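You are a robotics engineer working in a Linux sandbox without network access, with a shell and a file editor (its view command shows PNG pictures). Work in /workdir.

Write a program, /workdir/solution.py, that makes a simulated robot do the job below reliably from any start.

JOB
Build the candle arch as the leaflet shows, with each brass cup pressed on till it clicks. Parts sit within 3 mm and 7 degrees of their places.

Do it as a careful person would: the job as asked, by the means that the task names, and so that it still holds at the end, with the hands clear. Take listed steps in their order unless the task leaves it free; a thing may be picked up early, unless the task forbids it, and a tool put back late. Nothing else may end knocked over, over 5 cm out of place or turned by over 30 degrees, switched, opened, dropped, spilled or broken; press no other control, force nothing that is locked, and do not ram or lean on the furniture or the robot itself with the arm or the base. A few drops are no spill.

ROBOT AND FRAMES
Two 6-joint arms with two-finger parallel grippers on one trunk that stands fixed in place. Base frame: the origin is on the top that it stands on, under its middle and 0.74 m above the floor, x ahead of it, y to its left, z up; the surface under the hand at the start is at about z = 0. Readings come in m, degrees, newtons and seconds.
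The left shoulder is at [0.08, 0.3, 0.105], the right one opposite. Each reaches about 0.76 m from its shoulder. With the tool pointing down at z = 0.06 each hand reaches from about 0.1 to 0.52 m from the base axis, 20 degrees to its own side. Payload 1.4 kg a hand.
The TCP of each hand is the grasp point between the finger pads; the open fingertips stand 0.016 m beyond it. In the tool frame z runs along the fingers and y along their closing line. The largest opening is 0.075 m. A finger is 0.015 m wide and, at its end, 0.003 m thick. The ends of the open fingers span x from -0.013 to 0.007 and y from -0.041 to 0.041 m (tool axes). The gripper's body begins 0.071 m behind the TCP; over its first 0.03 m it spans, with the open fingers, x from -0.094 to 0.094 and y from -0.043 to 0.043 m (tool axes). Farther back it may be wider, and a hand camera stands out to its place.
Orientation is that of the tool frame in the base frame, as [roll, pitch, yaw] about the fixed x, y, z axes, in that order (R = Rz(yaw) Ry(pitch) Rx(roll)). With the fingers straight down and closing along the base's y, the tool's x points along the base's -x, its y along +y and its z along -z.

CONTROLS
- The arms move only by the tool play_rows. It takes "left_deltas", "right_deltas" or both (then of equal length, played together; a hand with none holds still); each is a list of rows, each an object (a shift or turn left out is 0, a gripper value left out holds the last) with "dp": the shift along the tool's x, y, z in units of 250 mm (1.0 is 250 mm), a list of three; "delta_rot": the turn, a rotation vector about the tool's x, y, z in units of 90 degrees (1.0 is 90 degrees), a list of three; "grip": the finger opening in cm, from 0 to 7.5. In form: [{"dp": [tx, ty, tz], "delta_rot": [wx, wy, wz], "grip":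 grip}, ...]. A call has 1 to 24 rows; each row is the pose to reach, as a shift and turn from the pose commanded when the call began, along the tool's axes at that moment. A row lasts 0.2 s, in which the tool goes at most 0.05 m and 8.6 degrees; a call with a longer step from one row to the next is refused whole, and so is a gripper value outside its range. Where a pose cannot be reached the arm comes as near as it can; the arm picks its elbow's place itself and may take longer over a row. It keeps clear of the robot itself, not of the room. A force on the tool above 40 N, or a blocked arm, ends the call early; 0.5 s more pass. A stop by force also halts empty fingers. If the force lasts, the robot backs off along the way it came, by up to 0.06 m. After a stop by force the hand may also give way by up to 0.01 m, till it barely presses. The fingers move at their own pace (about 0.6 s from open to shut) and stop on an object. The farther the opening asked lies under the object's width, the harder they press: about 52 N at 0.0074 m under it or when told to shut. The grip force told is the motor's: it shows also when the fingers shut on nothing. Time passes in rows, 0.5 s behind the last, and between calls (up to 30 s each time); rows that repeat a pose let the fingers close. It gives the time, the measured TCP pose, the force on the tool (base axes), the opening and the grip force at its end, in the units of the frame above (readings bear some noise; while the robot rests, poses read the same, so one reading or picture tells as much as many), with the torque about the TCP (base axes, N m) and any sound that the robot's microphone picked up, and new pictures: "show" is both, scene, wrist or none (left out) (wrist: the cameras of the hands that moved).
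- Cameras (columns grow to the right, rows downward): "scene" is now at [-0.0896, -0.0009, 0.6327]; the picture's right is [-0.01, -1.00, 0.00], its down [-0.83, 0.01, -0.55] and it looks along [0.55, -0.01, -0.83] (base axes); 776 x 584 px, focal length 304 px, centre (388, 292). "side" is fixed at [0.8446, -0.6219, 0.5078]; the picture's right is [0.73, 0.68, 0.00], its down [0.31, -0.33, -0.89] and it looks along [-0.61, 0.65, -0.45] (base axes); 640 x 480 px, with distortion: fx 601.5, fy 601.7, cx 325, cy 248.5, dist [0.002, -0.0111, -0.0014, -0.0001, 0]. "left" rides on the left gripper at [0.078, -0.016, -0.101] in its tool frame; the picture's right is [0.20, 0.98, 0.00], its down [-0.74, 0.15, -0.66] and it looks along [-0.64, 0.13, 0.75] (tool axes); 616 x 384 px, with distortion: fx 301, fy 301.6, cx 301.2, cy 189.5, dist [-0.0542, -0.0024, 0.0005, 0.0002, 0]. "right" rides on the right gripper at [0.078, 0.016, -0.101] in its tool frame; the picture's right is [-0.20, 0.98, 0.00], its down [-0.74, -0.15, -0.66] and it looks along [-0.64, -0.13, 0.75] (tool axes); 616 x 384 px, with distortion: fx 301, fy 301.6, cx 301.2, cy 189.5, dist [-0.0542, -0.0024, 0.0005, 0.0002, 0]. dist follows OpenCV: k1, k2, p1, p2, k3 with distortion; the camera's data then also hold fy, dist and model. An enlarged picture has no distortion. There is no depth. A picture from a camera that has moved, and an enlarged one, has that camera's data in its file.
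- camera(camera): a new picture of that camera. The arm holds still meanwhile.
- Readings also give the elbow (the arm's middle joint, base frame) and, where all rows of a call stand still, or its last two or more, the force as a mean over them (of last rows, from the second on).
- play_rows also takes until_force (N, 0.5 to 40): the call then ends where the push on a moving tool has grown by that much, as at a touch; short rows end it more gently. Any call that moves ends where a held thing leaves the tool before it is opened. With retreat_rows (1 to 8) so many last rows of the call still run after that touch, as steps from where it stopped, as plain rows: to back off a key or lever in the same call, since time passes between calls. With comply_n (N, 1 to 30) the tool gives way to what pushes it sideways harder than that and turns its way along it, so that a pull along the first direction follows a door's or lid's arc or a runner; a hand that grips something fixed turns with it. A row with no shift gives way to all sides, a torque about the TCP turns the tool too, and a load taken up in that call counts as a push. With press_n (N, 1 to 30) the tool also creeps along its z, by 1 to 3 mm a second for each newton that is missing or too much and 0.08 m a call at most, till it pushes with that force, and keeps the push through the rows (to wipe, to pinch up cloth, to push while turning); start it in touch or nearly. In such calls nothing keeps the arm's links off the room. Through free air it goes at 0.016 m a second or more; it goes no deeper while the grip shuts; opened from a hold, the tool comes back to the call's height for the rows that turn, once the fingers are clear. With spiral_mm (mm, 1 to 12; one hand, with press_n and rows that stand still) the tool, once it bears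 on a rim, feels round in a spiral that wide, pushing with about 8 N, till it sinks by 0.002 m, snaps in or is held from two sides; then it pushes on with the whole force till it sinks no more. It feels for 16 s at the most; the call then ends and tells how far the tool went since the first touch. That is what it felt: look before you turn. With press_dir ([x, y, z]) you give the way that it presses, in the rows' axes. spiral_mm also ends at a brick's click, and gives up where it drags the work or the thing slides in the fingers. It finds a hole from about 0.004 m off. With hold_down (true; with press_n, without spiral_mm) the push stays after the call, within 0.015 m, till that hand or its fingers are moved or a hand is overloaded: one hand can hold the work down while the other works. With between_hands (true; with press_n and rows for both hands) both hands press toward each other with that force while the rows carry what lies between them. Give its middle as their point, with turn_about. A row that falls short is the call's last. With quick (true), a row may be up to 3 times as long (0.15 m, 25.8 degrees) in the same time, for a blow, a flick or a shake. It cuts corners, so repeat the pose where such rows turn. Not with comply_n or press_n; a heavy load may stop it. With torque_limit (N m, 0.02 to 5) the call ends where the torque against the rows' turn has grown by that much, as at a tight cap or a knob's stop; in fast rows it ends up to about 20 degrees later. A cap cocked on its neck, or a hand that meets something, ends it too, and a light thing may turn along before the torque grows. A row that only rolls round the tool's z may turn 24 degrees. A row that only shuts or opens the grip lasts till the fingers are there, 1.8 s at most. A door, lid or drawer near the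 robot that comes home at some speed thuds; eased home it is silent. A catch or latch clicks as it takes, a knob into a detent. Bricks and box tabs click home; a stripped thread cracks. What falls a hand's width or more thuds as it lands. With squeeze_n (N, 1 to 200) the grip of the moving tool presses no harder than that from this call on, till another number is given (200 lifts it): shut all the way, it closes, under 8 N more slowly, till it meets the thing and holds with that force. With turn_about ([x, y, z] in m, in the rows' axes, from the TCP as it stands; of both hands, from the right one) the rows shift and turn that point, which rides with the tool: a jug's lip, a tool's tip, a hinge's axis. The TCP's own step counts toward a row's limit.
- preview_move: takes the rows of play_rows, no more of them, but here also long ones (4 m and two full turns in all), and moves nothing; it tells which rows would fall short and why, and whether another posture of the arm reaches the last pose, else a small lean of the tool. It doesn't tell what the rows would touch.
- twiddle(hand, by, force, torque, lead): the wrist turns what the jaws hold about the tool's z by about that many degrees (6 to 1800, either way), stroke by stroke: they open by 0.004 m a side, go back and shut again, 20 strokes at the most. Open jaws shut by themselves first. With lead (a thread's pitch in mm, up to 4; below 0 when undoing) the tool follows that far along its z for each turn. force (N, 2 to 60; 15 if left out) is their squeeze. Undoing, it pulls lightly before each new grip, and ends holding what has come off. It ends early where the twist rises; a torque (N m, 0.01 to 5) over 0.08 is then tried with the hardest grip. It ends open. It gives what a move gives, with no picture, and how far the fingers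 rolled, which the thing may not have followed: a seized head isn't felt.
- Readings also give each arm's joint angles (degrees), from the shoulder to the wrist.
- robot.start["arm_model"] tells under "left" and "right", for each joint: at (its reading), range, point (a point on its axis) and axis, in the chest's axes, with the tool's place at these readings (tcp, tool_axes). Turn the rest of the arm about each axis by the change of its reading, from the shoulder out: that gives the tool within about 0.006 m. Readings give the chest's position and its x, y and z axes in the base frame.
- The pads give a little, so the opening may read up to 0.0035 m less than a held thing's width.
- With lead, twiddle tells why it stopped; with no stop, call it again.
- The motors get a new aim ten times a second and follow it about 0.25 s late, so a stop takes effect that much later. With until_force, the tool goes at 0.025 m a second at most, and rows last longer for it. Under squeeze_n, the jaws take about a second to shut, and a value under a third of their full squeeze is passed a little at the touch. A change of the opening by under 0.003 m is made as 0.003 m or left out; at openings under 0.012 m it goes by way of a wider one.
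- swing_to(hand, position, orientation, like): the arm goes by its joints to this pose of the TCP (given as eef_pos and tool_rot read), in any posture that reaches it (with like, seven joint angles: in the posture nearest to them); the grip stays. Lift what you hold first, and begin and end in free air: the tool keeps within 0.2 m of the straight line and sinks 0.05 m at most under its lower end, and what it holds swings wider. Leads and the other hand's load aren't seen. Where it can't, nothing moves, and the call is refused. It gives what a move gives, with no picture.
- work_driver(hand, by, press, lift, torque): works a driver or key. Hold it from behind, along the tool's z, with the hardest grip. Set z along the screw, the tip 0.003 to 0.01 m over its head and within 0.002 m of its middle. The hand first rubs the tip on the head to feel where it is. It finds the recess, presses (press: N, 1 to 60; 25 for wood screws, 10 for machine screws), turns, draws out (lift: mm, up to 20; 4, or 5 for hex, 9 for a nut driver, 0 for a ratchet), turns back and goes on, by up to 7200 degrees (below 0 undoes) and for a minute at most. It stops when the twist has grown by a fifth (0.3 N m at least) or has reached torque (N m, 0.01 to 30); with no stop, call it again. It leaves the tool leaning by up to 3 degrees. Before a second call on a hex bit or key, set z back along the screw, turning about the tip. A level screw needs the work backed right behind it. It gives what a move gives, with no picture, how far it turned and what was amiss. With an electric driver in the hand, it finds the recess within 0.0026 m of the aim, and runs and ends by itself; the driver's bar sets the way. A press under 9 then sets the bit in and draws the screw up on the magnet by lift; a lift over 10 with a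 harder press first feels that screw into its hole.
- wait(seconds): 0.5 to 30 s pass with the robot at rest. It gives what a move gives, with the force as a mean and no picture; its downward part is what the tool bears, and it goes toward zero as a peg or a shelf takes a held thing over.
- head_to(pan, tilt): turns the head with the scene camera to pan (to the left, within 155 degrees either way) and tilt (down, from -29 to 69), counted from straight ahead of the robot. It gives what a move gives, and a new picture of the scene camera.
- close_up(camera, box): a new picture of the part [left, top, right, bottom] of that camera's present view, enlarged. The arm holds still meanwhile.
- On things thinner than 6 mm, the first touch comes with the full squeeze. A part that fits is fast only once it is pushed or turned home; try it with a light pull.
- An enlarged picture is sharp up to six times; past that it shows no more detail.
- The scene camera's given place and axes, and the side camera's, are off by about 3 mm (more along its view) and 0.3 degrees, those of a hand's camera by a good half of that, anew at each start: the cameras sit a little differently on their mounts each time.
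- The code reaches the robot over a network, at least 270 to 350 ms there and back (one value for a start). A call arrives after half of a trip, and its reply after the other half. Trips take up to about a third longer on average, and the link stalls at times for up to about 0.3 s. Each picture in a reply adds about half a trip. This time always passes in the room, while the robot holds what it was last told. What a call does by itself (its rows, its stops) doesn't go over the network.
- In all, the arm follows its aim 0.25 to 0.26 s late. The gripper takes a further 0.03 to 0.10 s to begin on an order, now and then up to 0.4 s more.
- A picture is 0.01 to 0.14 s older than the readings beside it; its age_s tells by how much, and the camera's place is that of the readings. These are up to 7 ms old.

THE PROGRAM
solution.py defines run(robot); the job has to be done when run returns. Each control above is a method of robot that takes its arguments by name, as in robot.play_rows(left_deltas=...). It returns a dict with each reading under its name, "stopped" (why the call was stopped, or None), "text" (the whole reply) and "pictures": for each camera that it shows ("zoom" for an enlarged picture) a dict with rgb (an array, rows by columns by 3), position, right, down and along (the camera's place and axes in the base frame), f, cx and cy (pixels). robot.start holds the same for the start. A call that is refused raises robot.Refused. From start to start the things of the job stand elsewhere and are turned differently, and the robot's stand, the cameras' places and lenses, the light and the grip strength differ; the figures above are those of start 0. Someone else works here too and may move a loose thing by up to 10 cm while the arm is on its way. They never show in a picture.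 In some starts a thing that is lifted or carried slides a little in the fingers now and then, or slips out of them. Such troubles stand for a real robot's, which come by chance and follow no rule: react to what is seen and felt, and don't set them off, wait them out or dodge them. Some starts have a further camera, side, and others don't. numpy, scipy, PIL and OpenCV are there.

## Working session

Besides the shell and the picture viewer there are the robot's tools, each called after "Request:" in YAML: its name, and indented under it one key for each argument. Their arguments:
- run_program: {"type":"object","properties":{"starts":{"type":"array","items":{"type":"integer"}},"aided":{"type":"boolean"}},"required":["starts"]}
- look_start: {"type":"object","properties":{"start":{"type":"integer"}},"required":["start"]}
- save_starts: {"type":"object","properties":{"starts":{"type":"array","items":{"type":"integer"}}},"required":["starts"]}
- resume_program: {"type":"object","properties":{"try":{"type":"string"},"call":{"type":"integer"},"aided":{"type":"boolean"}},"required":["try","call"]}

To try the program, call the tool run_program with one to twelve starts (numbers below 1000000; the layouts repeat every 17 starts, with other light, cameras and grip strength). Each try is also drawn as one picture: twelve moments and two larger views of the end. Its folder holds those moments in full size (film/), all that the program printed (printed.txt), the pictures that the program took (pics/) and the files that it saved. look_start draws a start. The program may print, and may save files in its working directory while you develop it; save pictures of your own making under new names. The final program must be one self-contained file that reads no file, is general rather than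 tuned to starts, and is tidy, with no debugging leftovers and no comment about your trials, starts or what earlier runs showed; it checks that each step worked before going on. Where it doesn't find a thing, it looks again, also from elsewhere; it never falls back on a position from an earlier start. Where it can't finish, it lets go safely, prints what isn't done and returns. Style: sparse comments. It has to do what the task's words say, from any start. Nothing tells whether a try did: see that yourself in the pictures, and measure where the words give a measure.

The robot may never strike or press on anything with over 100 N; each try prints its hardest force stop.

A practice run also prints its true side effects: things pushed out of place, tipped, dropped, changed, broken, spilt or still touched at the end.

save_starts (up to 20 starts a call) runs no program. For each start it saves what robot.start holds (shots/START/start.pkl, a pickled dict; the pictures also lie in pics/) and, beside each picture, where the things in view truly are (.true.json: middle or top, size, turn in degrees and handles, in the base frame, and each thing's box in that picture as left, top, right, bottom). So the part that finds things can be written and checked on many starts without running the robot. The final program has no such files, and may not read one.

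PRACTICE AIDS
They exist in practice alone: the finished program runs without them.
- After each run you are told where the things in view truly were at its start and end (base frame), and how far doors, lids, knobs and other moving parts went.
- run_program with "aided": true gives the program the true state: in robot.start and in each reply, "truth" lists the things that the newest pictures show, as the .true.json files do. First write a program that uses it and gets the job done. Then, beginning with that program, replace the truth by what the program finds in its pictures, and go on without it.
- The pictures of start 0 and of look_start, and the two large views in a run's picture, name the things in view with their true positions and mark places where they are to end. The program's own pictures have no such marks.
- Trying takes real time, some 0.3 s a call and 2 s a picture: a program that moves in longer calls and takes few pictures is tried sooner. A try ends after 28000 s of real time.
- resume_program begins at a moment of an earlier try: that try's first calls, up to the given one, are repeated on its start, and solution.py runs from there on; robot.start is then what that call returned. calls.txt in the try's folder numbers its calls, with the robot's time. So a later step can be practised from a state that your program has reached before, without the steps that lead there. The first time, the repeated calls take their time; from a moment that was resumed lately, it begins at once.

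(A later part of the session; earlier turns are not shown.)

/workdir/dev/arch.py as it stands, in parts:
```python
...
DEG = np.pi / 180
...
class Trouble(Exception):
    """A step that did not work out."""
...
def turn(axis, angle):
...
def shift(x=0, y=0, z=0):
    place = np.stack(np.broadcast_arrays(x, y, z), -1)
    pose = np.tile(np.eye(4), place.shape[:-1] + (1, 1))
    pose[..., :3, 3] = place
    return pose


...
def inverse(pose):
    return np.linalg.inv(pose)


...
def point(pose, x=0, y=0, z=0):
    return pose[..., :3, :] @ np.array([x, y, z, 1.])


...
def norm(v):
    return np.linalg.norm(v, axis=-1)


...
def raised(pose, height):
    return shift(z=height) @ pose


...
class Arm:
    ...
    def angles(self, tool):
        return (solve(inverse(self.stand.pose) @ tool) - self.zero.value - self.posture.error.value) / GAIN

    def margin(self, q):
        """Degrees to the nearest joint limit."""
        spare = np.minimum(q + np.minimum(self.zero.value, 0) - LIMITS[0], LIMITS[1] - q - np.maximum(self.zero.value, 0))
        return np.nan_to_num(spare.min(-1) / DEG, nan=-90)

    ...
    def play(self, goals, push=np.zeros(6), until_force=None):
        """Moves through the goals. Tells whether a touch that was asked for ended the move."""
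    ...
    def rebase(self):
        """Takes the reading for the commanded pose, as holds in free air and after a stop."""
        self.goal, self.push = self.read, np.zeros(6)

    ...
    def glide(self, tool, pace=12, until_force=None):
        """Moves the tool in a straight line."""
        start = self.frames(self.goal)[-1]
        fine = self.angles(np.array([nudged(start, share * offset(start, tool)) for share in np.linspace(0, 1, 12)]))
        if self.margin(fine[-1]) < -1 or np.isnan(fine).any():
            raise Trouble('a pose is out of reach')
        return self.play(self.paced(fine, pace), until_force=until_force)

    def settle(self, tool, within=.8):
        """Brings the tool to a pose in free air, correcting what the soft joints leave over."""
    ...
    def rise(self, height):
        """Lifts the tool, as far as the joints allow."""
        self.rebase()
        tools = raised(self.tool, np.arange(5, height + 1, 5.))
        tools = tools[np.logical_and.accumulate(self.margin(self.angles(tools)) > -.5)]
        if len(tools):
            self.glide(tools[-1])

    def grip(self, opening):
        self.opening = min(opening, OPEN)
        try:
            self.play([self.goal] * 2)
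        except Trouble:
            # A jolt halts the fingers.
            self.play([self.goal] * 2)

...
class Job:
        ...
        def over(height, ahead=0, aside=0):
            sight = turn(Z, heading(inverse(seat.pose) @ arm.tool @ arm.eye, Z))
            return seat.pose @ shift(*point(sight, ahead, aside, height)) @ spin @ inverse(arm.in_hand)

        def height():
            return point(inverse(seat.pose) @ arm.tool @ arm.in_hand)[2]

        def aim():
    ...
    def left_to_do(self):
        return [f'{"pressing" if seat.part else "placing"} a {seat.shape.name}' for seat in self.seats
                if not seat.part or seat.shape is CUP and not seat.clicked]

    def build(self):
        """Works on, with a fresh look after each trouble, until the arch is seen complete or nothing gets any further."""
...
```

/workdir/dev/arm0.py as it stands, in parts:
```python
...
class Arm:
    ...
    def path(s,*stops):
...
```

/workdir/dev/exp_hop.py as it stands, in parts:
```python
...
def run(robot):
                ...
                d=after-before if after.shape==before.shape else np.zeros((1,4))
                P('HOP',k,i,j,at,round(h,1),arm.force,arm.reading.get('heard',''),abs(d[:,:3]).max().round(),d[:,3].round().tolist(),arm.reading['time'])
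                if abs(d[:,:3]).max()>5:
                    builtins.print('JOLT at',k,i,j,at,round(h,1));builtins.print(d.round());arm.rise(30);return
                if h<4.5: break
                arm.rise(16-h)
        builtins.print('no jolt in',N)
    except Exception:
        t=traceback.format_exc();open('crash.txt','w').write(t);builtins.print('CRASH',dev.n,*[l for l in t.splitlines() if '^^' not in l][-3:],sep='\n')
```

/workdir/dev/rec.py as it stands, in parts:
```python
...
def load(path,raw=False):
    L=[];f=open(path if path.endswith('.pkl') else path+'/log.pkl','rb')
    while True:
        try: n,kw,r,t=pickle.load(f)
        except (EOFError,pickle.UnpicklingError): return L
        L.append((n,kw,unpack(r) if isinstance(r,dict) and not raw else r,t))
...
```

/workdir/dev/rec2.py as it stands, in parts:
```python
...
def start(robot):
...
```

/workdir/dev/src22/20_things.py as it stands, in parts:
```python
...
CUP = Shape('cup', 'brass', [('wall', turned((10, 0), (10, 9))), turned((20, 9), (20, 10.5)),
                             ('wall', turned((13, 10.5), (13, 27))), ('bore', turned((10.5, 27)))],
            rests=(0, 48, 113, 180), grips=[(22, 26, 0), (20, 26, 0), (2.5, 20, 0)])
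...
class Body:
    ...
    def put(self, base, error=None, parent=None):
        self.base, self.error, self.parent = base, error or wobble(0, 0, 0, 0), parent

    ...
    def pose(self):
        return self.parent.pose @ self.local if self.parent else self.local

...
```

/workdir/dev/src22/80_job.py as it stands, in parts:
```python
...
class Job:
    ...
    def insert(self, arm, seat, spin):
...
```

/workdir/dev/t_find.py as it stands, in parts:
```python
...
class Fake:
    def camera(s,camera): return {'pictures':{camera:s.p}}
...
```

```bash
cd /workdir; cat dev/rec.py | head -50; python3 - <<'E'
import sys;sys.path.insert(0,'dev')
from rec import load
L=load('022_start153')
for n in (210,211,212,213):
    name,kw,r,tag=L[n][:4]
    print(n,name,{k:v for k,v in kw.items() if 'deltas' not in k},r.get('time'),r.get('stopped'),r.get('heard'))
r=L[211][2]
for t in r['truth'][:6]: print(t)
E
du -sh runs; df -h /workdir | tail -1; free -m
```

```text
import pickle,cv2,numpy as np,time
def pack(r):
    r=dict(r);P={}
    for k,p in r.get('pictures',{}).items():
        p=dict(p);p['rgb']=cv2.imencode('.png',p['rgb'],[cv2.IMWRITE_PNG_COMPRESSION,1])[1];P[k]=p
    r['pictures']=P;return r
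def unpack(r):
    r=dict(r);r['pictures']={k:dict(p,rgb=cv2.imdecode(p['rgb'],1)) for k,p in r['pictures'].items()};return r
class Rec:
    def __init__(s,robot):
        s._r=robot;s.start=robot.start;s.Refused=robot.Refused;s.f=open('log.pkl','wb');s.tag='';s.n=0
        s.put('start',{},robot.start)
    def put(s,n,kw,r): pickle.dump((n,kw,pack(r) if isinstance(r,dict) else r,s.tag),s.f);s.f.flush()
    def __getattr__(s,n):
        def call(**kw):
            s.n+=1
            try: r=getattr(s._r,n)(**kw)
            except s.Refused as e:
                s.put(n,kw,str(e));raise
            s.put(n,kw,r);return r
        return call
def load(path,raw=False):
    L=[];f=open(path if path.endswith('.pkl') else path+'/log.pkl','rb')
    while True:
        try: n,kw,r,t=pickle.load(f)
        except (EOFError,pickle.UnpicklingError): return L
        L.append((n,kw,unpack(r) if isinstance(r,dict) and not raw else r,t))
class Dev(Rec):
    k=0
    def snap(s,view,fit):
        from tools import overlay
        s.k+=1
        im=overlay(view,fit.scene,2);cv2.imwrite(f'fit{s.k:03d}_c{s.n}.jpg',im,[cv2.IMWRITE_JPEG_QUALITY,90]);print(f'    [fit{s.k:03d} call {s.n}]')
4.5G	runs
/dev/vda        252G  7.9G   74G  10% /
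               total        used        free      shared  buff/cache   available
Mem:            3984         358        3622          13         234        3625
Swap:              0           0           0Traceback (most recent call last):
  File "<stdin>", line 3, in <module>
  File "/workdir/dev/rec.py", line 23, in load
    L=[];f=open(path if path.endswith('.pkl') else path+'/log.pkl','rb')
           ~~~~^^^^^^^^^^^^^^^^^^^^^^^^^^^^^^^^^^^^^^^^^^^^^^^^^^^^^^^^^
FileNotFoundError: [Errno 2] No such file or directory: '022_start153/log.pkl'
```

```bash
cd /workdir; cat dev/src/60_world.py; cat dev/src/40_fit.py
```

```text
# ---------------------------------------------------------------- finding things

def ring(length, width, z):
    points = block(0, 0, length, width, z)
    return points[(abs(points[:, 0]) > length / 2 - 1) | (abs(points[:, 1]) > width / 2 - 1)]


def on_leaflet(points):
    return carry(LEAFLET_LEAN @ shift(z=151) @ turn(Y, -90 * DEG), points)


TRAY_LOOKS = [('slate', 1, block(0, 0, 225, 195, 8)), ('wood', .7, ring(265, 235, 4))]
LOOKS = {FOOT: [('green', 1, block(0, 0, 290, 75, 28)), ('wood', 1, ring(345, 130, 12))],
         WOOD_TRAY: TRAY_LOOKS, CANDLE_TRAY: TRAY_LOOKS,
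         LEAFLET: [('white', 1, on_leaflet(block(0, 0, 290, 413, 0))), ('white', 1, on_leaflet(ring(296, 419, 0))),
                   ('white', -1, on_leaflet(ring(320, 443, 0)))],
         BASKET: [('white', 1, ring(258, 160, 72)), ('yellow', 1, block(0, 0, 130, 70, 75)), ('white', -.5, ring(290, 192, 72)),
                  ('wood', -1, ring(258, 160, 72)), ('wood', .5, ring(290, 192, 72)), ('wood', -.5, ring(240, 145, 8))]}
REVERSED = {shape: shift(z=shape.height + (9 if shape in COLUMNS else -3)) @ turn(X, np.pi) for shape in (*COLUMNS, CANDLE)}
NOWHERE = shift(-5000)
SPOTS = np.column_stack(grid(np.arange(-40, 660, 7.), np.arange(-760, 761, 7.), (10, 22, 40, 60)))
GOLD = 'brass', 'wall', 'bore', 'yellow'
ALIKE = {'brass': GOLD, 'yellow': GOLD, 'red': ('red',), 'white': ('white', 'beech') + GOLD}


def locate(view, template, apart):
    """The best place on the table for a template of (colour, weight, points), away from the given things."""
    back = inverse(view.pose)

    def score(where):
        pose = shift(where[:, 0], where[:, 1]) @ turn(Z, where[:, 2])
        to_camera, total = back @ pose, 0
        for colour, weight, points in template:
            uv = view.pixels(carry(to_camera, points))
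            total = total + weight * np.where(view.shows(uv), view.looks(colour, uv), .5).mean(1)
        for thing in apart:
            inside = abs(carry(inverse(thing.pose) @ pose, template[0][2])[..., :2]) < thing.shape.solids[0][1][:2]
            total = total - 3 * inside.all(-1).mean(1)
        return total
    seeds = np.column_stack(grid(np.arange(140, 660, 20), np.arange(-840, 841, 20), np.arange(-90, 90, 12) * DEG))
    (x, y, yaw), value = climb(score, seeds, (9, 9, 5 * DEG))
    return shift(x, y) @ turn(Z, yaw), value


def evidence(view, colour, known):
    """Per pixel: 1 in part-sized patches of the colour that no known thing explains, -2 for another colour in plain sight."""
    def widened(mask, size, how=cv2.MORPH_DILATE):
        return cv2.morphologyEx(mask.astype(np.uint8), how, np.ones((int(size * view.f / view.pose[2, 3] / 2) * 2 + 1,) * 2)) > 0
    drawing = Drawing(view, known)
    explained = drawing.mask(lambda thing, shown: shown in ALIKE[colour] + ('robot', 'other'))
    unsure = drawing.mask(lambda thing, shown: not thing.shape.flat) | (view.maps['white'] > .4)
    image = 3 * ramp(view.maps[colour].astype(np.float32), .1, .7) - 2
    unsure |= widened(image > 0, 18, cv2.MORPH_CLOSE) & (colour == 'red')
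    image[unsure] = np.maximum(image[unsure], 0)
    image[widened(explained, 3)] = 0
    patches = (image > 0) & ~widened(widened(image > 0, 60, cv2.MORPH_OPEN), 60)
    image[(image > 0) & ~widened(patches, 4, cv2.MORPH_OPEN)] = 0
    u, v = np.meshgrid(*map(np.arange, view.size), sparse=True)
    x, y = (u - view.centre[0]) / view.f, (v - view.centre[1]) / view.f
    steep = -(x * view.pose[2, 0] + y * view.pose[2, 1] + view.pose[2, 2]) / np.sqrt(1 + x * x + y * y)
    return np.pad(image * ramp(steep, .35, .55), 1)


def weigh(images, points):
    """The evidence of all views for each point."""
    total = 0
    for view, image in images.items():
        u, v = np.moveaxis(np.clip(view.project(points) + 1.5, 0, view.size + 1).astype(int), -1, 0)
        total = total + image[v, u]
    return total


def coverage(images, shape, poses):
    """The evidence within the outline of a shape at each pose, in proportion to the outline's area."""
    spread, points, total = np.cov(shape.skin.T), carry(poses, shape.skin), 0
    for view, image in images.items():
        ray = unit(np.einsum('nij,ni->nj', poses[:, :3, :3], point(view.pose) - point(poses)))
        area = np.sqrt(np.linalg.det(spread) * (ray @ np.linalg.inv(spread) * ray).sum(1))
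        total = total + area * weigh({view: image}, points).mean(1)
    return total


class World:
    """What is known of the things on the table."""

    def __init__(self, arms):
        self.robot = [Thing(POLE, shift(40) @ turn(Y, -11.7 * DEG))] + [Thing(PLINTH, arm.home) for arm in arms]
        self.fixtures = {shape: Thing(shape, NOWHERE) for shape in LOOKS}
        self.parts = [Thing(shape, shift(x, y, TRAY_TOP), parent=self.fixtures[tray], sunk=tray.height - TRAY_TOP)
                      for tray in STOCK for shape, (x, y) in STOCK[tray]]

    @property
    def things(self):
        return list(self.fixtures.values()) + self.parts

    def obstacles(self, without=None):
        return [thing for thing in self.things + self.robot if thing is not without]

    def forget(self, part):
        self.parts = [other for other in self.parts if other is not part]

    def missing(self):
        return [shape for shape, count in KIT.items() if sum(part.shape is shape for part in self.parts) < count]

    def surplus(self, part):
        return not part.parent and sum(other.shape is part.shape for other in self.parts) > KIT[part.shape]

    def wanted(self, colour):
        """The shapes to look for in a colour. Columns are alike, so any length is tried while one is missing."""
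        if colour == 'red':
            return COLUMNS if sum(part.shape in COLUMNS for part in self.parts) < len(HOLES) else ()
        return [shape for shape in self.missing() if shape.colour == colour]

    def lost(self):
        return [thing for thing in self.fixtures.values() if thing.shape.flat and thing.base is NOWHERE]

    def floor(self, points):
        """The height of the table, tray or foot under each point."""
        height = np.zeros(points.shape[:-1])
        for thing in self.fixtures.values():
            if thing.shape.flat:
                middle, half, _ = thing.shape.solids[0]
                over = (abs(carry(inverse(thing.pose), points)[..., :2]) < half[:2]).all(-1)
                height[over] = middle[2] + half[2]
        return height

    def resting(self, shape, where):
        """Poses of a part with its middle at (x, y) and turned by (heading, tilt, spin), let down on what is below."""
        x, y, yaw, tilt, spin = where.T
        pose = shift(x, y) @ turn(Z, yaw) @ turn(X, tilt) @ turn(Z, spin) @ shift(z=-shape.height / 2)
        points = carry(pose, shape.points[::1 + len(shape.points) // 130])
        return raised(pose, (self.floor(points) - points[..., 2]).max(-1))

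    def sink(self, part):
        """Notes how deep a part stands in a hole."""
        rims = [carry(thing.pose, points).mean(0) - point(part.pose) for thing in self.things
                for colour, points in thing.shape.pieces if colour in ('hole', 'bore')]
        part.sunk = max([0] + [rim[2] for rim in rims if norm(rim[:2]) < 4 and rim[2] < 20 and lean(part.pose) < .2])

    def find_fixtures(self, scene, tiles):
        """Finds the foot, trays, leaflet and basket. What stands in them goes with them."""
        found = []
        for shape, thing in self.fixtures.items():
            if shape.flat:
                places = [locate(scene, LOOKS[shape], found)[0]]
                if shape is WOOD_TRAY:
                    places.append(locate(scene, LOOKS[shape], found + [Thing(shape, places[0])])[0])
                poses = [thing.pose] + [place @ turn(Z, angle) for place in places for angle in (0, np.pi)]
                tried = [self.try_fixture(thing, pose, tiles) for pose in poses]
                print('fixture', shape.name, np.round([t[1] for t in tried], 2))  #dbg
                pose, score = max(tried, key=lambda entry: entry[1])
            else:
                pose, score = locate(scene, LOOKS[shape], found)
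                print('fixture', shape.name, round(score, 2))  #dbg
                pose = pose @ LEAFLET_LEAN if shape is LEAFLET else pose
            thing.put(pose if score > .7 else NOWHERE, wobble(4, 0, 0, 1))
            found.append(thing)

    def try_fixture(self, thing, pose, views):
        thing.put(pose, wobble(6, 0, 0, 2))
        stock = [part for part in self.parts if part.parent is thing]
        fit = Fit(views, [thing] + stock, [thing.error], self.things).refine(6, 3, 1.5)
        marks = fit.share(thing, colour='hole') + fit.share(thing, colour='beech') + sum(map(fit.share, stock)) / 4
        return thing.pose, marks + fit.share(thing)

    def find_parts(self, views, seats):
        """Adds the missing parts that the views show, loose or in the open seats. Gives the places that want a closer look."""
        doubtful, spots = [], np.vstack([SPOTS] + [point(seat.pose, z=seat.depth + 8) for seat in seats])
        for colour in ALIKE:
            promise, refusals = np.where(np.arange(len(spots)) < len(SPOTS), 1, 2), 0
            while refusals < 6 and (shapes := self.wanted(colour)):
                images = {view: evidence(view, colour, self.things) for view in views}
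                weights = weigh(images, spots) * promise
                if weights.max() < .7:
                    break
                best = spots[weights.argmax()]
                blob = spots[(weights > .4 * weights.max()) & (norm(spots - best) < 50)]
                images = {view: images[view] for view in closest(views, best)}
                guesses = [guess for shape in shapes for guess in self.guesses(images, shape, blob)]
                guesses += [(max(guess[0] for guess in guesses), seat.shape, raised(seat.pose, height), True) for seat in seats
                            for height in (0, 6) if seat.shape in shapes and norm((point(seat.pose) - best)[:2]) < 40]
                share, part = self.best_guess(images, guesses)
                filled = weigh(images, carry(part.pose, part.shape.skin[part.shape.skin[:, 2] > part.sunk])).mean() / len(images)
                print('   filled', round(filled, 2), len(images), best)  #dbg
                if share > .45 and filled > .15:
                    self.parts.append(part)
                else:
                    promise, refusals = promise * (norm((spots - best)[:, :2]) > 40), refusals + 1
                if filled > -.5 and (share < .55 or lean(part.pose) > .15):
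                    doubtful.append(part.middle)
        return doubtful

    def guesses(self, images, shape, blob):
        """Poses in which a shape best fills a blob of colour: one for each way to rest, and some leaning."""
        for low, high in [(rest, rest) for rest in shape.rests] + [(.2, .8), (.6, 1.9)]:
            def poses(where):
                x, y, yaw, tilt, spin, lift = where.T
                where = np.c_[x, y, yaw, np.clip(tilt, low, high), np.round(spin / np.pi * 2) * np.pi / 2]
                return raised(self.resting(shape, where), np.clip(lift, -6, 8) * (high > low))
            seeds = RANDOM.uniform((-15, -15, 0, low, 0, -4), (15, 15, 2 * np.pi, high, 1, 5), (700, 6))
            seeds[:, :2] += blob[RANDOM.choice(len(blob), 700), :2]
            where, value = climb(lambda where: coverage(images, shape, poses(where)), seeds, (5, 5, .4, .25, .2, 3), 7, 150, .7)
            yield value, shape, poses(where[None])[0], low == high

    def best_guess(self, images, guesses):
        """Fits the better guesses to the edges, both ways round, and jogs them while none fits well."""
        tried, best = [], max(guess[0] for guess in guesses)

        def attempt(shape, pose, stable):
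            part = Thing(shape, pose, wobble(3, .7, 1, 6) if stable else wobble(4, 3, 10, 10))
            self.sink(part)
            fit = Fit(list(images), [part], [part.error], self.things).refine(5, 3, 2, 1.2, 1)
            share = fit.share() * .75 + fit.share(colour='beech' if shape.colour == 'red' else None) * .25
            points = carry(part.pose, shape.points)
            buried = max(0, (self.floor(points) - points[:, 2]).max() - part.sunk - 1.5)
            tried.append(((fit.hits() - .3).sum() * (1 if stable else .85) / (1 + (buried / 3) ** 2), share, part))
            tried.sort(key=lambda entry: -entry[0])
            print('    fit', shape.name, part.middle.round(1), round(lean(part.pose) / DEG), round(heading(part.pose, Z) / DEG), round(fit.share(), 2), round(share, 2), round(buried, 1))  #dbg

        def both_ways(shape, pose, stable):
            attempt(shape, pose, stable)
            if lean(pose) > .3 and shape in REVERSED:
                attempt(shape, pose @ REVERSED[shape], stable)
        for value, *guess in sorted(guesses, key=lambda guess: -guess[0]):
            if not tried or value > best * (.7 if tried[0][1] > .65 else .25):
                both_ways(*guess)
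        for _ in range(20):
            if not .25 < tried[0][1] < .58:
                break
            part = tried[RANDOM.integers(min(4, len(tried)))][2]
            middle = shift(z=part.shape.height / 2)
            jog = RANDOM.normal(size=6) * np.repeat([2, 8 / part.shape.size], 3)
            attempt(part.shape, nudged(part.pose @ middle, jog) @ inverse(middle), False)
        if lean(tried[0][2].pose) > .3:
            both_ways(tried[0][2].shape, tried[0][2].pose, False)
        print('   BEST', tried[0][2].shape.name, tried[0][2].middle.round(1), round(lean(tried[0][2].pose) / DEG), [(round(t[1], 2), round(t[0], 1), round(lean(t[2].pose) / DEG)) for t in tried[:4]], len(tried))  #dbg
        return tried[0][1:]


def closest(views, at, count=6):
    """The views that show a place largest and from well above."""
    showing = [view for view in views if view.shows(view.project([at]), 10)[0]]
    return sorted(showing, key=lambda view: norm(point(view.pose) - at) ** 2 / (view.pose[2, 3] - at[2]) / view.f)[:count]


def calibrate(arm, views, marks, others):
    """Finds how the arm's readings are off, from its views of known things."""
    seen = []
    for view in views:
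        posture = view.parent
        posture.zero = Unknown(*np.array([1, 1, 1, 3, 2, 4]) * DEG)
        fit = Fit([view], marks, [posture.zero], others).search(14, 7, 3)
        if fit.refine(5, 3, 2, 1.2).share() > .45:
            spread = fit.doubt(view) + np.diag([1, 1, 1, 2e-5, 2e-5, 2e-5])
            seen.append((view, view.pose, np.linalg.inv(np.linalg.cholesky(spread))))
        posture.zero = arm.zero
    fit, misses = Fit([], [], [arm.zero, arm.stand.error, arm.mount]), np.zeros(len(seen))
    for _ in range(8 if seen else 0):
        weights = [white / (1 + miss / 4) for (_, _, white), miss in zip(seen, misses)]
        slope = np.vstack([weight @ fit.basis(view) for (view, _, _), weight in zip(seen, weights)])
        miss = np.hstack([weight @ offset(view.pose, pose) for (view, pose, _), weight in zip(seen, weights)])
        fit.step(np.linalg.solve(slope.T @ slope + np.eye(len(fit.free)), slope.T @ miss - fit.value()))
        misses = [norm(white @ offset(view.pose, pose)) for view, pose, white in seen]
    print('calibrate', arm.hand, len(views), np.round(misses, 1), (arm.zero.value / DEG).round(1), arm.stand.error.value[:3].round(1))  #dbg
    return [view for (view, _, _), miss in zip(seen, misses) if miss < 7]
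# ---------------------------------------------------------------- fitting

RANDOM = np.random.default_rng(0)


def climb(score, seeds, spread, rounds=5, count=400, shrink=.6):
    """Random search around the best seeds so far. Gives the best point and its score."""
    spread, values = np.array(spread, float), score(seeds)
    for _ in range(rounds):
        best = np.argsort(-values)[:8]
        tries = seeds[RANDOM.choice(best, count)] + RANDOM.normal(size=(count, len(spread))) * spread
        seeds, values = np.vstack([seeds[best], tries]), np.r_[values[best], score(tries)]
        spread *= shrink
    return seeds[values.argmax()], values.max()


class Fit:
    """Adjusts unknowns until the outlines of the things lie on the edges in the views."""

    def __init__(self, views, things, unknowns, others=()):
        self.views, self.things = views, things
        self.scene = [thing for thing in dict.fromkeys([*things, *others]) if thing.shape.colour != 'robot']
        self.free = [(u, k) for u in dict.fromkeys(unknowns) for k in np.flatnonzero(u.sigma)]
        self.support, self.spread = {}, None

    def value(self):
        return np.array([u.value[k] / u.sigma[k] for u, k in self.free])

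    def step(self, change):
        for (u, k), amount in zip(self.free, change):
            u.value[k] += amount * u.sigma[k]

    def basis(self, body):
        pose, unknowns, basis = body.pose, body.unknowns, np.zeros((6, len(self.free)))
        for column, (u, k) in enumerate(self.free):
            if u in unknowns:
                u.value[k] += .01 * u.sigma[k]
                basis[:, column] = offset(pose, body.pose) / .01
                u.value[k] -= .01 * u.sigma[k]
        return basis

    def outlines(self):
        """Each outline, with the pixels that its points move for each unknown."""
        outlines = [o for view in self.views for o in Drawing(view, self.scene).edges(self.things)]
        bases = {body: self.basis(body) for body in {body for o in outlines for body in o.flows}}
        return [(o, sum(flow @ bases[body] for body, flow in o.flows.items())) for o in outlines]

    def search(self, *widths):
        """Coarse search, with edges taken as that many mm wide in turn."""
        spread = 1.
        for width in widths:
            outlines = self.outlines()
            thin, value = 1 + sum(len(o.uv) for o, _ in outlines) // 700, self.value()

            def score(changes):
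                total = -.002 * ((value + changes) ** 2).sum(1)
                for o, flow in outlines:
                    uv = o.uv[::thin] + np.einsum('nik,ck->cni', flow[::thin], changes, optimize=True)
                    across = (o.normal * np.maximum(2, width * o.scale)[:, None])[::thin]
                    total += o.view.contrast(o.colour, uv, across).sum(1) * thin / points
                return total
            points = sum(len(o.uv) for o, _ in outlines)
            seeds = np.vstack([0 * value, RANDOM.normal(size=(900, len(value))) * spread])
            self.step(climb(score, seeds, [spread / 2.5] * len(value), 3, 300)[0])
            spread /= 3
        return self

    def refine(self, *reaches):
        """Least squares, looking for each edge within that many mm in turn."""
        for reach in reaches:
            outlines = self.outlines()
            self.support = {}
            if not outlines:
                break
            slope = np.vstack([np.einsum('ni,nik->nk', o.normal, flow) for o, flow in outlines])
            miss, sure = np.hstack([o.match(reach) for o, _ in outlines])
            scale = np.hstack([o.scale for o, _ in outlines])
            noise, slack = np.hypot(1, .45 * scale), np.hypot(.9, .4 * reach * scale)
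            value, change = self.value(), np.zeros(len(self.free))
            for _ in range(6):
                weight = sure / (1 + ((miss - slope @ change) / slack) ** 2) ** 2
                pull = slope.T * (weight / noise ** 2)
                self.spread = np.linalg.inv(pull @ slope + np.eye(len(value)))
                change = self.spread @ (pull @ miss - value)
            self.step(change)
            close = sure * (abs(miss - slope @ change) < np.hypot(1.3, .6 * scale))
            for (o, _), hits in zip(outlines, np.split(close, np.cumsum([len(o.uv) for o, _ in outlines]))):
                self.support[o.view, o.thing, o.colour] = hits
        return self

    def hits(self, thing=None, view=None, colour=None):
        return np.hstack([[]] + [hits for key, hits in self.support.items()
                                 if all(a is None or a == b for a, b in zip((view, thing, colour), key))])

    def share(self, *which, **named):
        """The share of the expected edge points that was found."""
        hits = self.hits(*which, **named)
        return hits.sum() / (len(hits) + 4)

    def denies(self, thing):
        """Whether the thing should be in sight, and no view shows it."""
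        hits = [self.hits(thing, view) for view in self.views]
        return sum(map(len, hits)) > 15 and all(h.sum() < .33 * (len(h) + 6) for h in hits)

    def doubt(self, body):
        basis = self.basis(body)
        return basis @ self.spread @ basis.T
```

```bash
cd /workdir; python3 - <<'E'
import sys;sys.path.insert(0,'dev')
from rec import load
L=load('runs/022_start153',True)
for n in (210,211,212,213):
    name,kw,r,tag=L[n][:4]
    print(n,name,{k:v for k,v in kw.items() if 'deltas' not in k},r.get('time'),r.get('stopped'),r.get('heard'))
r=L[211][2]
for t in r['truth'][:16]: print({k:v for k,v in t.items() if k in('name','centre','tilt','yaw')})
print(L[212][2]['text'])
E
cat dev/jolt2.py
```

```text
210 close_up {'camera': 'scene', 'box': [254, 205, 398, 313]} None None None
211 play_rows {} 443.6 None None
212 play_rows {'until_force': 3} 446.0 None thud
213 play_rows {'until_force': 4} 447.5 stopped in row 4 (left hand): the force on the tool changed by as much as was asked; the commanded pose now lies on the row's line, as far along as the tool got thud, thud
{'name': 'candle arch foot', 'centre': [0.35, 0.021, 0.014], 'yaw': -85.0, 'tilt': 0}
{'name': 'short column', 'centre': [0.357, 0.142, 0.039], 'yaw': 82.0, 'tilt': 0}
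{'name': 'medium column', 'centre': [0.374, -0.038, 0.06], 'yaw': -135.0, 'tilt': 180}
{'name': 'tall column', 'centre': [0.367, 0.023, 0.064], 'yaw': -143.0, 'tilt': 0}
{'name': 'medium column', 'centre': [0.362, 0.083, 0.051], 'yaw': 118.0, 'tilt': 0}
{'name': 'short column', 'centre': [0.377, -0.097, 0.039], 'yaw': 12.0, 'tilt': 0}
{'name': 'wooden heart', 'centre': [0.272, 0.425, 0.034], 'yaw': -90.0, 'tilt': 0}
{'name': 'wooden star', 'centre': [0.272, 0.345, 0.039], 'yaw': -90.0, 'tilt': 0}
{'name': 'wooden heart', 'centre': [0.272, 0.265, 0.034], 'yaw': -90.0, 'tilt': 0}
{'name': 'arch candle', 'centre': [0.422, -0.187, 0.052], 'yaw': -93.0, 'tilt': 0}
{'name': 'arch candle', 'centre': [0.419, -0.235, 0.052], 'yaw': -93.0, 'tilt': 0}
{'name': 'arch candle', 'centre': [0.417, -0.283, 0.052], 'yaw': -93.0, 'tilt': 0}
{'name': 'arch candle', 'centre': [0.414, -0.331, 0.052], 'yaw': -93.0, 'tilt': 0}
{'name': 'arch candle', 'centre': [0.412, -0.379, 0.052], 'yaw': -93.0, 'tilt': 0}
{'name': 'brass candle cup', 'centre': [0.356, 0.142, 0.082], 'yaw': -59.0, 'tilt': 1}
{'name': 'brass candle cup', 'centre': [0.16, -0.371, 0.014], 'yaw': -97.0, 'tilt': 0}
time: 446.0
left_eef_pos: [0.3544, 0.1418, 0.0917]
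left_tool_rot: [179.8, 30.8, 146.9]
left_wrist_force: [0.5, -0.1, 0.1]
left_wrist_torque: [-0.02, 0.0, 0.04]
left_finger_gap: 0.0245
left_grip_force: 52.0
left_joint angles: [27.6, -4.0, 0.0, 118.6, 34.7, 87.4, -4.8]
left_elbow: [0.0609, 0.2989, 0.3679]
right_eef_pos: [-0.2051, -0.5644, 0.2469]
right_tool_rot: [179.6, 25.3, 44.9]
right_wrist_force: [0.0, 0.4, 1.3]
right_wrist_torque: [0.01, -0.01, 0.06]
right_finger_gap: 0.0338
right_grip_force: 0.1
right_joint angles: [-135.3, 15.7, 0.0, 58.6, 80.4, 89.5, -0.2]
right_elbow: [-0.005, -0.3651, 0.3591]
left joints allow a turn about the tool's z of: [120.0, -130.0]
chest position: [0.0002, 0.0, 0.1052]
chest axes: [[1.0, 0.0, 0.0], [0.0, 1.0, 0.0], [0.0, 0.0, 1.0]]
head pan, tilt: [0.0, 57.0]
heard: thud
from tools import *
# first call in which a seated wooden part other than the held one moves >6 mm
for run in sorted(sum([glob.glob(f'../runs/{a}*') for a in sys.argv[1:]],[])):
    try: L=load(run,raw=True)
    except Exception as e: continue
    prev=None
    for i,(n,k,r,t) in enumerate(L):
        if not isinstance(r,dict): continue
        T=r.get('truth',[]);F=[x for x in T if 'foot' in x['name']]
        if not F: continue
        P=shift(*np.array(F[0]['centre'])*1000-(0,0,14))@turn(Z,F[0]['yaw']*DEG)
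        if prev is not None and n=='play_rows' and [x['name'] for x in T]==[x['name'] for x in prev[0]]:
            h='left' if 'left_deltas' in k else 'right'
            loc=lambda x:point(inverse(prev[1]),*np.array(x['centre'])*1000)
            e=point(inverse(prev[1]),*np.array(r[h+'_eef_pos'])*1000)
            thrown=[a for a,b in zip(prev[0],T) if abs(loc(a)[0])<150 and abs(loc(a)[1])<45 and loc(a)[2]<70 and abs(loc(a)[0]-e[0])>40 and norm(loc(a)-loc(b))>5]
            if thrown and abs(e[1]-17)<25 and e[2]<160 and abs(e[0])<140:
                print(run[8:],f'c{i}',h,'tcp',e.round(),'rows',len(k[h+'_deltas']),'uf',k.get('until_force'),'gap',L[prev[2]][2][h+'_finger_gap'],r[h+'_finger_gap'],'F',r[h+'_wrist_force'],(r['stopped'] or '')[:75],r.get('heard',''),'t',r['time'])
                for a,b in zip(prev[0],T):
                    if abs(loc(a)[0])<150 and abs(loc(a)[1])<45: print('      ',a['name'][:14].ljust(14),loc(a).round(),a['tilt'],a['yaw'],'->',loc(b).round(),b['tilt'],b['yaw'])
                break
        prev=T,P,i
```

```bash
cd /workdir; cat > dev/exp_big.py <<'E'
import sys,traceback,builtins
sys.path.insert(0,'/workdir/dev')
import arch,rec2,numpy as np
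from arch import *
R=np.random.default_rng()
END=3000
class Done(Exception): pass
def cols(r):
    T=r.get('truth',[]);return np.array([[*np.array(x['centre'])*1000,x['tilt']] for x in T if 'column' in x['name'] or 'foot' in x['name']])
def cycle(s,job,arm,seat,over,height,goes_in,aim):
    if seat.shape is not CUP: return
    P=arch.print
    def look():
        arm.settle(over(16),1.2);aim();s.camera(camera='scene');arm.play([arm.goal])
    def regrip(load,home,hand):
        arm.settle(home,1.5);arm.grip(0);arm.load=load
        if abs(arm.gap+1.6-arm.width)>2.5: arm.load=None;raise Trouble('regrip missed')
        arm.hold.put(np.eye(4));arm.hold.parent.put(hand,parent=arm.posture)
    load=arm.load;hand=arm.hold.parent.local
    arm.hold.put(np.eye(4));home=over(.7)
    arm.rise(17);look();k=0;since=0
    while arm.reading['time']<END:
        k+=1;since+=1
        if since>8: look();since=0
        how=R.choice(['slow','slow','fast','fast','drop']);r=R.uniform(0,1.9);a=R.uniform(0,2*np.pi);tilt=R.choice([0,0,4]);b=R.uniform(0,2*np.pi)
        foot=seat.pose@shift(z=10);lean_=foot@turn(Z,b)@turn(X,tilt*DEG)@turn(Z,-b)@inverse(foot)
        tool=shift(r*np.cos(a),r*np.sin(a))@lean_@over(10 if how!='drop' else 8)
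        if arm.margin(arm.angles(tool))<1: tool=shift(r*np.cos(a),r*np.sin(a))@over(10 if how!='drop' else 8);tilt=0
        arm.settle(tool,.8)
        before=cols(arm.reading);at=point(inverse(seat.pose)@arm.tool@arm.in_hand).round(1);t0=arm.reading['time'];arm.rebase();heard=''
        if how=='slow': arm.glide(raised(arm.tool,1-height()),1,until_force=4)
        if how=='fast':
            q=arm.angles(raised(arm.tool,.5-height()));arm.play([q,q])
        if how=='drop':
            arm.load=None;arm.grip(arm.width+4);heard=arm.reading.get('heard','');arm.grip(arm.width+8)
        heard+=arm.reading.get('heard','')
        after=cols(arm.reading);end=point(inverse(seat.pose)@arm.tool@arm.in_hand).round(1) if arm.load else np.zeros(3)
        d=after-before if after.shape==before.shape else np.zeros((1,4))
        own=norm(before[:,:2]-point(seat.pose)[:2]+1e3*(np.arange(len(before))==0)[:,None]).argmin()
        jolt=abs(np.delete(d,own,0)[:,:3]).max(initial=0)>2.5 or abs(d[min(own,len(d)-1),2])>2.5
        P('ENTRY',how,tilt,*at,*end,'own',*d[min(own,len(d)-1)],int(after[own,3]) if len(after)>own else -1,'F',*arm.force,'JOLT' if jolt else 'fine',len(before),round(arm.reading['time']),heard,flush=True) if 0 else P('ENTRY',how,tilt,*at,*end,'own',*d[min(own,len(d)-1)].round(),int(after[own,3]) if len(after)>own else -1,'F',*arm.force,'JOLT' if jolt else 'fine',len(before),round(arm.reading['time']),heard)
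        if jolt:
            P(d.round().tolist())
            if arm.load: arm.rise(30)
            raise Trouble('JOLT')
        if arm.clicked: raise Done('clicked')
        if how=='drop':
            regrip(load,over_home(seat,arm,load,hand,over),hand);since+=2
        elif end[2]>5: since=9
        arm.rebase();arm.glide(raised(arm.tool,12-height()))
        later=cols(arm.reading)
        if later.shape==before.shape and abs(np.delete(later-before,own,0)[:,:3]).max(initial=0)>2.5:
            P('LATE JOLT',how,(later-before).round().tolist());arm.rise(30);raise Trouble('JOLT')
    raise Done('time')
def over_home(seat,arm,load,hand,over):
    arm.load=load;arm.hold.put(np.eye(4));arm.hold.parent.put(hand,parent=arm.posture);home=over(.7);arm.load=None
    return home
def run(robot):
    rec2.Dev.cycle=cycle
    rec2.Dev.dump=lambda *a:None
    dev=rec2.start(robot)
    job=Job(dev);which=int(R.integers(5));builtins.print('cup on',which)
    job.seats=job.seats[3:8]+[job.seats[8+which]]
    try:
        for _ in range(12):
            job.build()
            if job.arms[0].reading['time']>END or not job.left_to_do(): break
            builtins.print('gave up',job.left_to_do());break
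    except Done as e: builtins.print('done',e)
    except Exception:
        t=traceback.format_exc();open('crash.txt','w').write(t);builtins.print('CRASH',dev.n,*[l for l in t.splitlines() if '^^' not in l][-3:],sep='\n')
E
sed -n 1,60p dev/src/20_things.py
```

```text
# ---------------------------------------------------------------- shapes

def turned(*profile, x=0, y=0):
    a = np.arange(24) * 15 * DEG
    return np.vstack([np.c_[x + r * np.cos(a), y + r * np.sin(a), np.full(24, z)] for r, z in profile])


def block(x, y, length, width, *heights):
    u, v, z = grid(np.linspace(-.5, .5, 2 + int(length // 40)), np.linspace(-.5, .5, 2 + int(width // 40)), heights)
    return np.c_[x + u * length, y + v * width, z]


def plate(outline):
    return np.array([(x, y, z) for x, z in outline for y in (-6, 6)], float)


def solid(points):
    """Middle, half sizes and corner radius of the box or cylinder around the points."""
    middle, half = (points.max(0) + points.min(0)) / 2, np.ptp(points, axis=0) / 2
    radius = half[0] * (norm((points - middle)[:, :2]).max() < half[0] + .1)
    return middle, half - (radius, radius, 0), radius


class Shape:
    """Convex pieces, each with a colour. Flat pieces hide nothing.

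    A part can rest at the tilts in `rests`, and be gripped at each (height, width, spin) in `grips`.
    """

    def __init__(self, name, colour, pieces, flat=(), rests=(), grips=(), spins=36):
        self.name, self.colour, self.flat = name, colour, len(flat)
        self.pieces = list(flat) + [piece if isinstance(piece, tuple) else (colour, piece) for piece in pieces]
        self.points = np.vstack([points for _, points in self.pieces])
        self.height = self.points[:, 2].max()
        self.size = norm(self.points - (0, 0, self.height / 2)).max()
        self.solids = [solid(points) for colour, points in self.pieces if colour not in ('hole', 'bore')]
        self.balls = np.array([(*middle[:2], z, half[:2].max() + radius) for middle, half, radius in self.solids
                               for z in np.linspace(middle[2] - half[2], middle[2] + half[2], 2 + int(half[2] / 8))])
        skin = [np.vstack([points, (points + np.roll(points, 24, 0)) / 2]) for colour, points in self.pieces if colour != 'beech']
        skin = np.vstack([.93 * points + .07 * points.mean(0) for points in skin])
        self.skin = skin[np.linspace(0, len(skin) - 1, 71).astype(int)]
        self.rests, self.grips = np.array(rests) * DEG, grips
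        self.spins = turn(Z, np.arange(spins) * 2 * np.pi / spins)


def column(name, n, heights):
    return Shape(f'{name} column', 'red', [('beech', turned((4.5, 0), (6, 3), (6, 16))),
                                           turned((11, 16), (11, 20.5), (7.8, 22.5)),
                                           turned((7.8, 22.5), (11, 29), (11, n - 19), (7.8, n - 13)),
                                           turned((7.8, n - 13), (11, n - 11), (11, n - 7)),
                                           ('beech', turned((4.5, n - 7), (4.5, n - 2), (3.2, n)))],
                 rests=(0, 90), grips=[(height, 22, 0) for height in (*heights, n - 10, 22)])


def star_pieces():
    a = np.arange(12) * 36 * DEG
    r = np.where(np.arange(12) % 2, 12, 24)
    rim = np.c_[r * np.sin(a), 38 + r * np.cos(a)]
    return [TAB, plate([(-3.8, 16), (3.8, 16), (-3.8, 28), (3.8, 28)])] + \
        [plate([(0, 38), *rim[k:k + 3]]) for k in range(1, 10, 2)]
```

```bash
cd /workdir; sed -n 60,190p dev/src/20_things.py
```

```text
        [plate([(0, 38), *rim[k:k + 3]]) for k in range(1, 10, 2)]


def heart_pieces():
    a = np.arange(16) * 22.5 * DEG
    lobe = [(0, 18), (8, 18), *np.c_[10.5 + 10.5 * np.cos(a), 41.5 + 10.5 * np.sin(a)]]
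    return [TAB, plate([(-8, 16), (8, 16), (-8, 20), (8, 20)]), plate(lobe), plate(lobe) * (-1, 1, 1)]


TAB = np.vstack([block(0, 0, 13, 9, 0), block(0, 0, 16, 12, 3, 16)])
SHORT, MEDIUM, TALL = column('short', 54, (33, 39)), column('medium', 78, (45, 57, 34)), column('tall', 104, (62, 82, 42))
COLUMNS = SHORT, MEDIUM, TALL
STAR = Shape('star', 'yellow', star_pieces(), rests=(0, 90), grips=[(36, 12, 0), (45.4, 45.7, 90)], spins=2)
HEART = Shape('heart', 'white', heart_pieces(), rests=(0, 90), grips=[(33, 12, 0), (41.5, 42, 90)], spins=2)
CUP = Shape('cup', 'brass', [('wall', turned((10, 0), (10, 9))), turned((20, 9), (20, 10.5)),
                             ('wall', turned((13, 10.5), (13, 27))), ('bore', turned((10.5, 27)))],
            rests=(0, 48, 113, 180), grips=[(22, 26, 0), (20, 26, 0), (2.5, 20, 0)])
CANDLE = Shape('candle', 'white', [turned((8.5, 0), (10, 3), (10, 76), (7, 81), (2, 84))],
               rests=(0, 90), grips=[(height, 20, 0) for height in (48, 64, 34, 16)])
KIT = {STAR: 1, HEART: 2, SHORT: 2, MEDIUM: 2, TALL: 1, CUP: 5, CANDLE: 5}

FOOT_TOP, TRAY_TOP, SAUCER_TOP = 28, 8, 10.5
HOLES = [(x, 17) for x in (-120, 120, -60, 60, 0)]
SLOTS = [(x, -27) for x in (0, -90, 90)]
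FOOT = Shape('foot', 'green', [], [('green', block(0, 0, 310, 90, 3, FOOT_TOP))]
             + [('hole', turned((6.2, FOOT_TOP), x=x, y=y)) for x, y in HOLES]
             + [('hole', block(x, y, 16.6, 12.6, FOOT_TOP)) for x, y in SLOTS])

COLUMN_HOLDERS = [(0, 0), (-85, 0), (85, 0), (-45, 68), (45, 68)]
PLATE_HOLDERS = [(-80, -68), (0, -68), (80, -68)]
CANDLE_HOLDERS = [(x, 70) for x in (-96, -48, 0, 48, 96)]
CUP_PEGS = [(-42, -5), (42, -5), (-82, -72), (0, -72), (82, -72)]
SLAB = [('slate', block(0, 0, 240, 210, 0, TRAY_TOP))]
WOOD_TRAY = Shape('wood tray', 'slate', [
    piece for x, y in COLUMN_HOLDERS for piece in (block(x, y, 24, 24, 8, 21), ('hole', turned((7, 21), x=x, y=y)))] + [
    piece for x, y in PLATE_HOLDERS for piece in (block(x, y, 28, 24, 8, 21), ('hole', block(x, y, 18, 14, 21)))], SLAB)
CANDLE_TRAY = Shape('candle tray', 'slate', [
    piece for x, y in CANDLE_HOLDERS for piece in (block(x, y, 32, 32, 8, 25), ('hole', turned((11, 25), x=x, y=y)))] + [
    ('beech', turned((4, 8), (4, 14), (3, 15), x=x, y=y)) for x, y in CUP_PEGS], SLAB)
STOCK = {WOOD_TRAY: list(zip((HEART, STAR, HEART, TALL), PLATE_HOLDERS + COLUMN_HOLDERS)),
         CANDLE_TRAY: [(CANDLE, holder) for holder in CANDLE_HOLDERS]}

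LEAFLET_LEAN = turn(Y, 32 * DEG)
LEAFLET = Shape('leaflet', 'other', [block(14, 0, 36, 435, -4, 150, 308)])
BASKET = Shape('basket', 'other', [block(0, 0, 274, 178, 0, 80), block(0, 0, 210, 130, 80, 108)])
POLE = Shape('pole', 'robot', [turned((25, 0), (25, 320)), turned((55, -10), (55, 40))])
PLINTH = Shape('plinth', 'robot', [turned((42, 0), (42, 145)), block(0, 0, 76, 204, 0, 6)])
UPPER_ARM = Shape('upper arm', 'robot', [block(0, 0, 76, 76, -30, 130, 300)])
FOREARM = Shape('forearm', 'robot', [block(125, 0, 320, 76, 20, 100)])
WRIST = Shape('wrist', 'robot', [block(20, 0, 120, 76, -80, 80)])
PALM = Shape('palm', 'robot', [block(-42, 0, 102, 120, -60, -110)])
CAMERAS = {side: Shape('camera', 'robot', [block(86, -17 * side, 34, 30, -127, -93), np.vstack([
    block(0, 0, 12, 12, -122, -110), block(80, -16 * side, 12, 12, -115, -103)])]) for side in (1, -1)}
FINGER_CUTS = [[(x, y, z) for x in (back, 8.1) for y in (inner, outer)] for z, inner, outer, back in (
    (13.6, -.45, 1.75, -3.9), (1.6, -.25, 3.9, -15.8), (-13.9, .55, 6.7, -29.5), (-48, 3.4, 21, -63), (-57, 3.2, 24, -69))]
FINGERS = {side: Shape('finger', 'robot', [np.vstack(FINGER_CUTS[k:k + 3]) * (1, side, 1) for k in range(3)]) for side in (1, -1)}


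# ---------------------------------------------------------------- things

class Unknown:
    """Small errors to be estimated, with their expected sizes."""

    def __init__(self, *sigma):
        self.sigma = np.array(sigma, float)
        self.value = np.zeros(len(sigma))


def wobble(side, up, tip, spin):
    return Unknown(side, side, up, tip * DEG, tip * DEG, spin * DEG)


class Body:
    """A pose, given in the frame of its parent, with an error that may be estimated."""

    def __init__(self, base, error=None, parent=None):
        self.put(base, error, parent)

    def put(self, base, error=None, parent=None):
        self.base, self.error, self.parent = base, error or wobble(0, 0, 0, 0), parent

    def expect(self, error):
        """Keeps the present estimate, with a fresh error."""
        self.put(self.local, error, self.parent)

    @property
    def local(self):
        return nudged(self.base, self.error.value)

    @property
    def pose(self):
        return self.parent.pose @ self.local if self.parent else self.local

    @property
    def unknowns(self):
        return [self.error] + (self.parent.unknowns if self.parent else [])


class Thing(Body):
    """A shape at a pose. Its lowest `sunk` mm are hidden in a seat."""

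    def __init__(self, shape, base, error=None, parent=None, sunk=0):
        super().__init__(base, error, parent)
        self.shape, self.sunk = shape, sunk

    @property
    def middle(self):
        return point(self.pose, z=self.shape.height / 2)

    @property
    def top(self):
        return carry(self.pose, self.shape.points)[:, 2].max()


def clearance(balls, things, far=40):
    """For each row of balls (x, y, z, radius), the least distance to the things."""
    flat, room = balls.reshape(-1, 4), np.full(balls[..., 0].size, float(far))
    for thing in things:
        low = np.flatnonzero(flat[:, 2] - flat[:, 3] < thing.top + far)
        near = low[norm(flat[low, :3] - thing.middle) < thing.shape.size + flat[low, 3] + far]
        local = carry(inverse(thing.pose), flat[near, :3])
        for middle, half, radius in thing.shape.solids if len(near) else ():
            x, y, z = (abs(local - middle) - half).T
            side = np.hypot(np.maximum(x, 0), np.maximum(y, 0)) - radius
            room[near] = np.minimum(room[near], np.hypot(np.maximum(side, 0), np.maximum(z, 0)) - flat[near, 3])
    return room.reshape(balls.shape[:-1]).min(-1)


def carry_balls(pose, balls):
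    centres = carry(pose, balls[..., :3])
    return np.concatenate([centres, np.broadcast_to(balls[..., 3:], centres.shape[:-1] + (1,))], -1)
```

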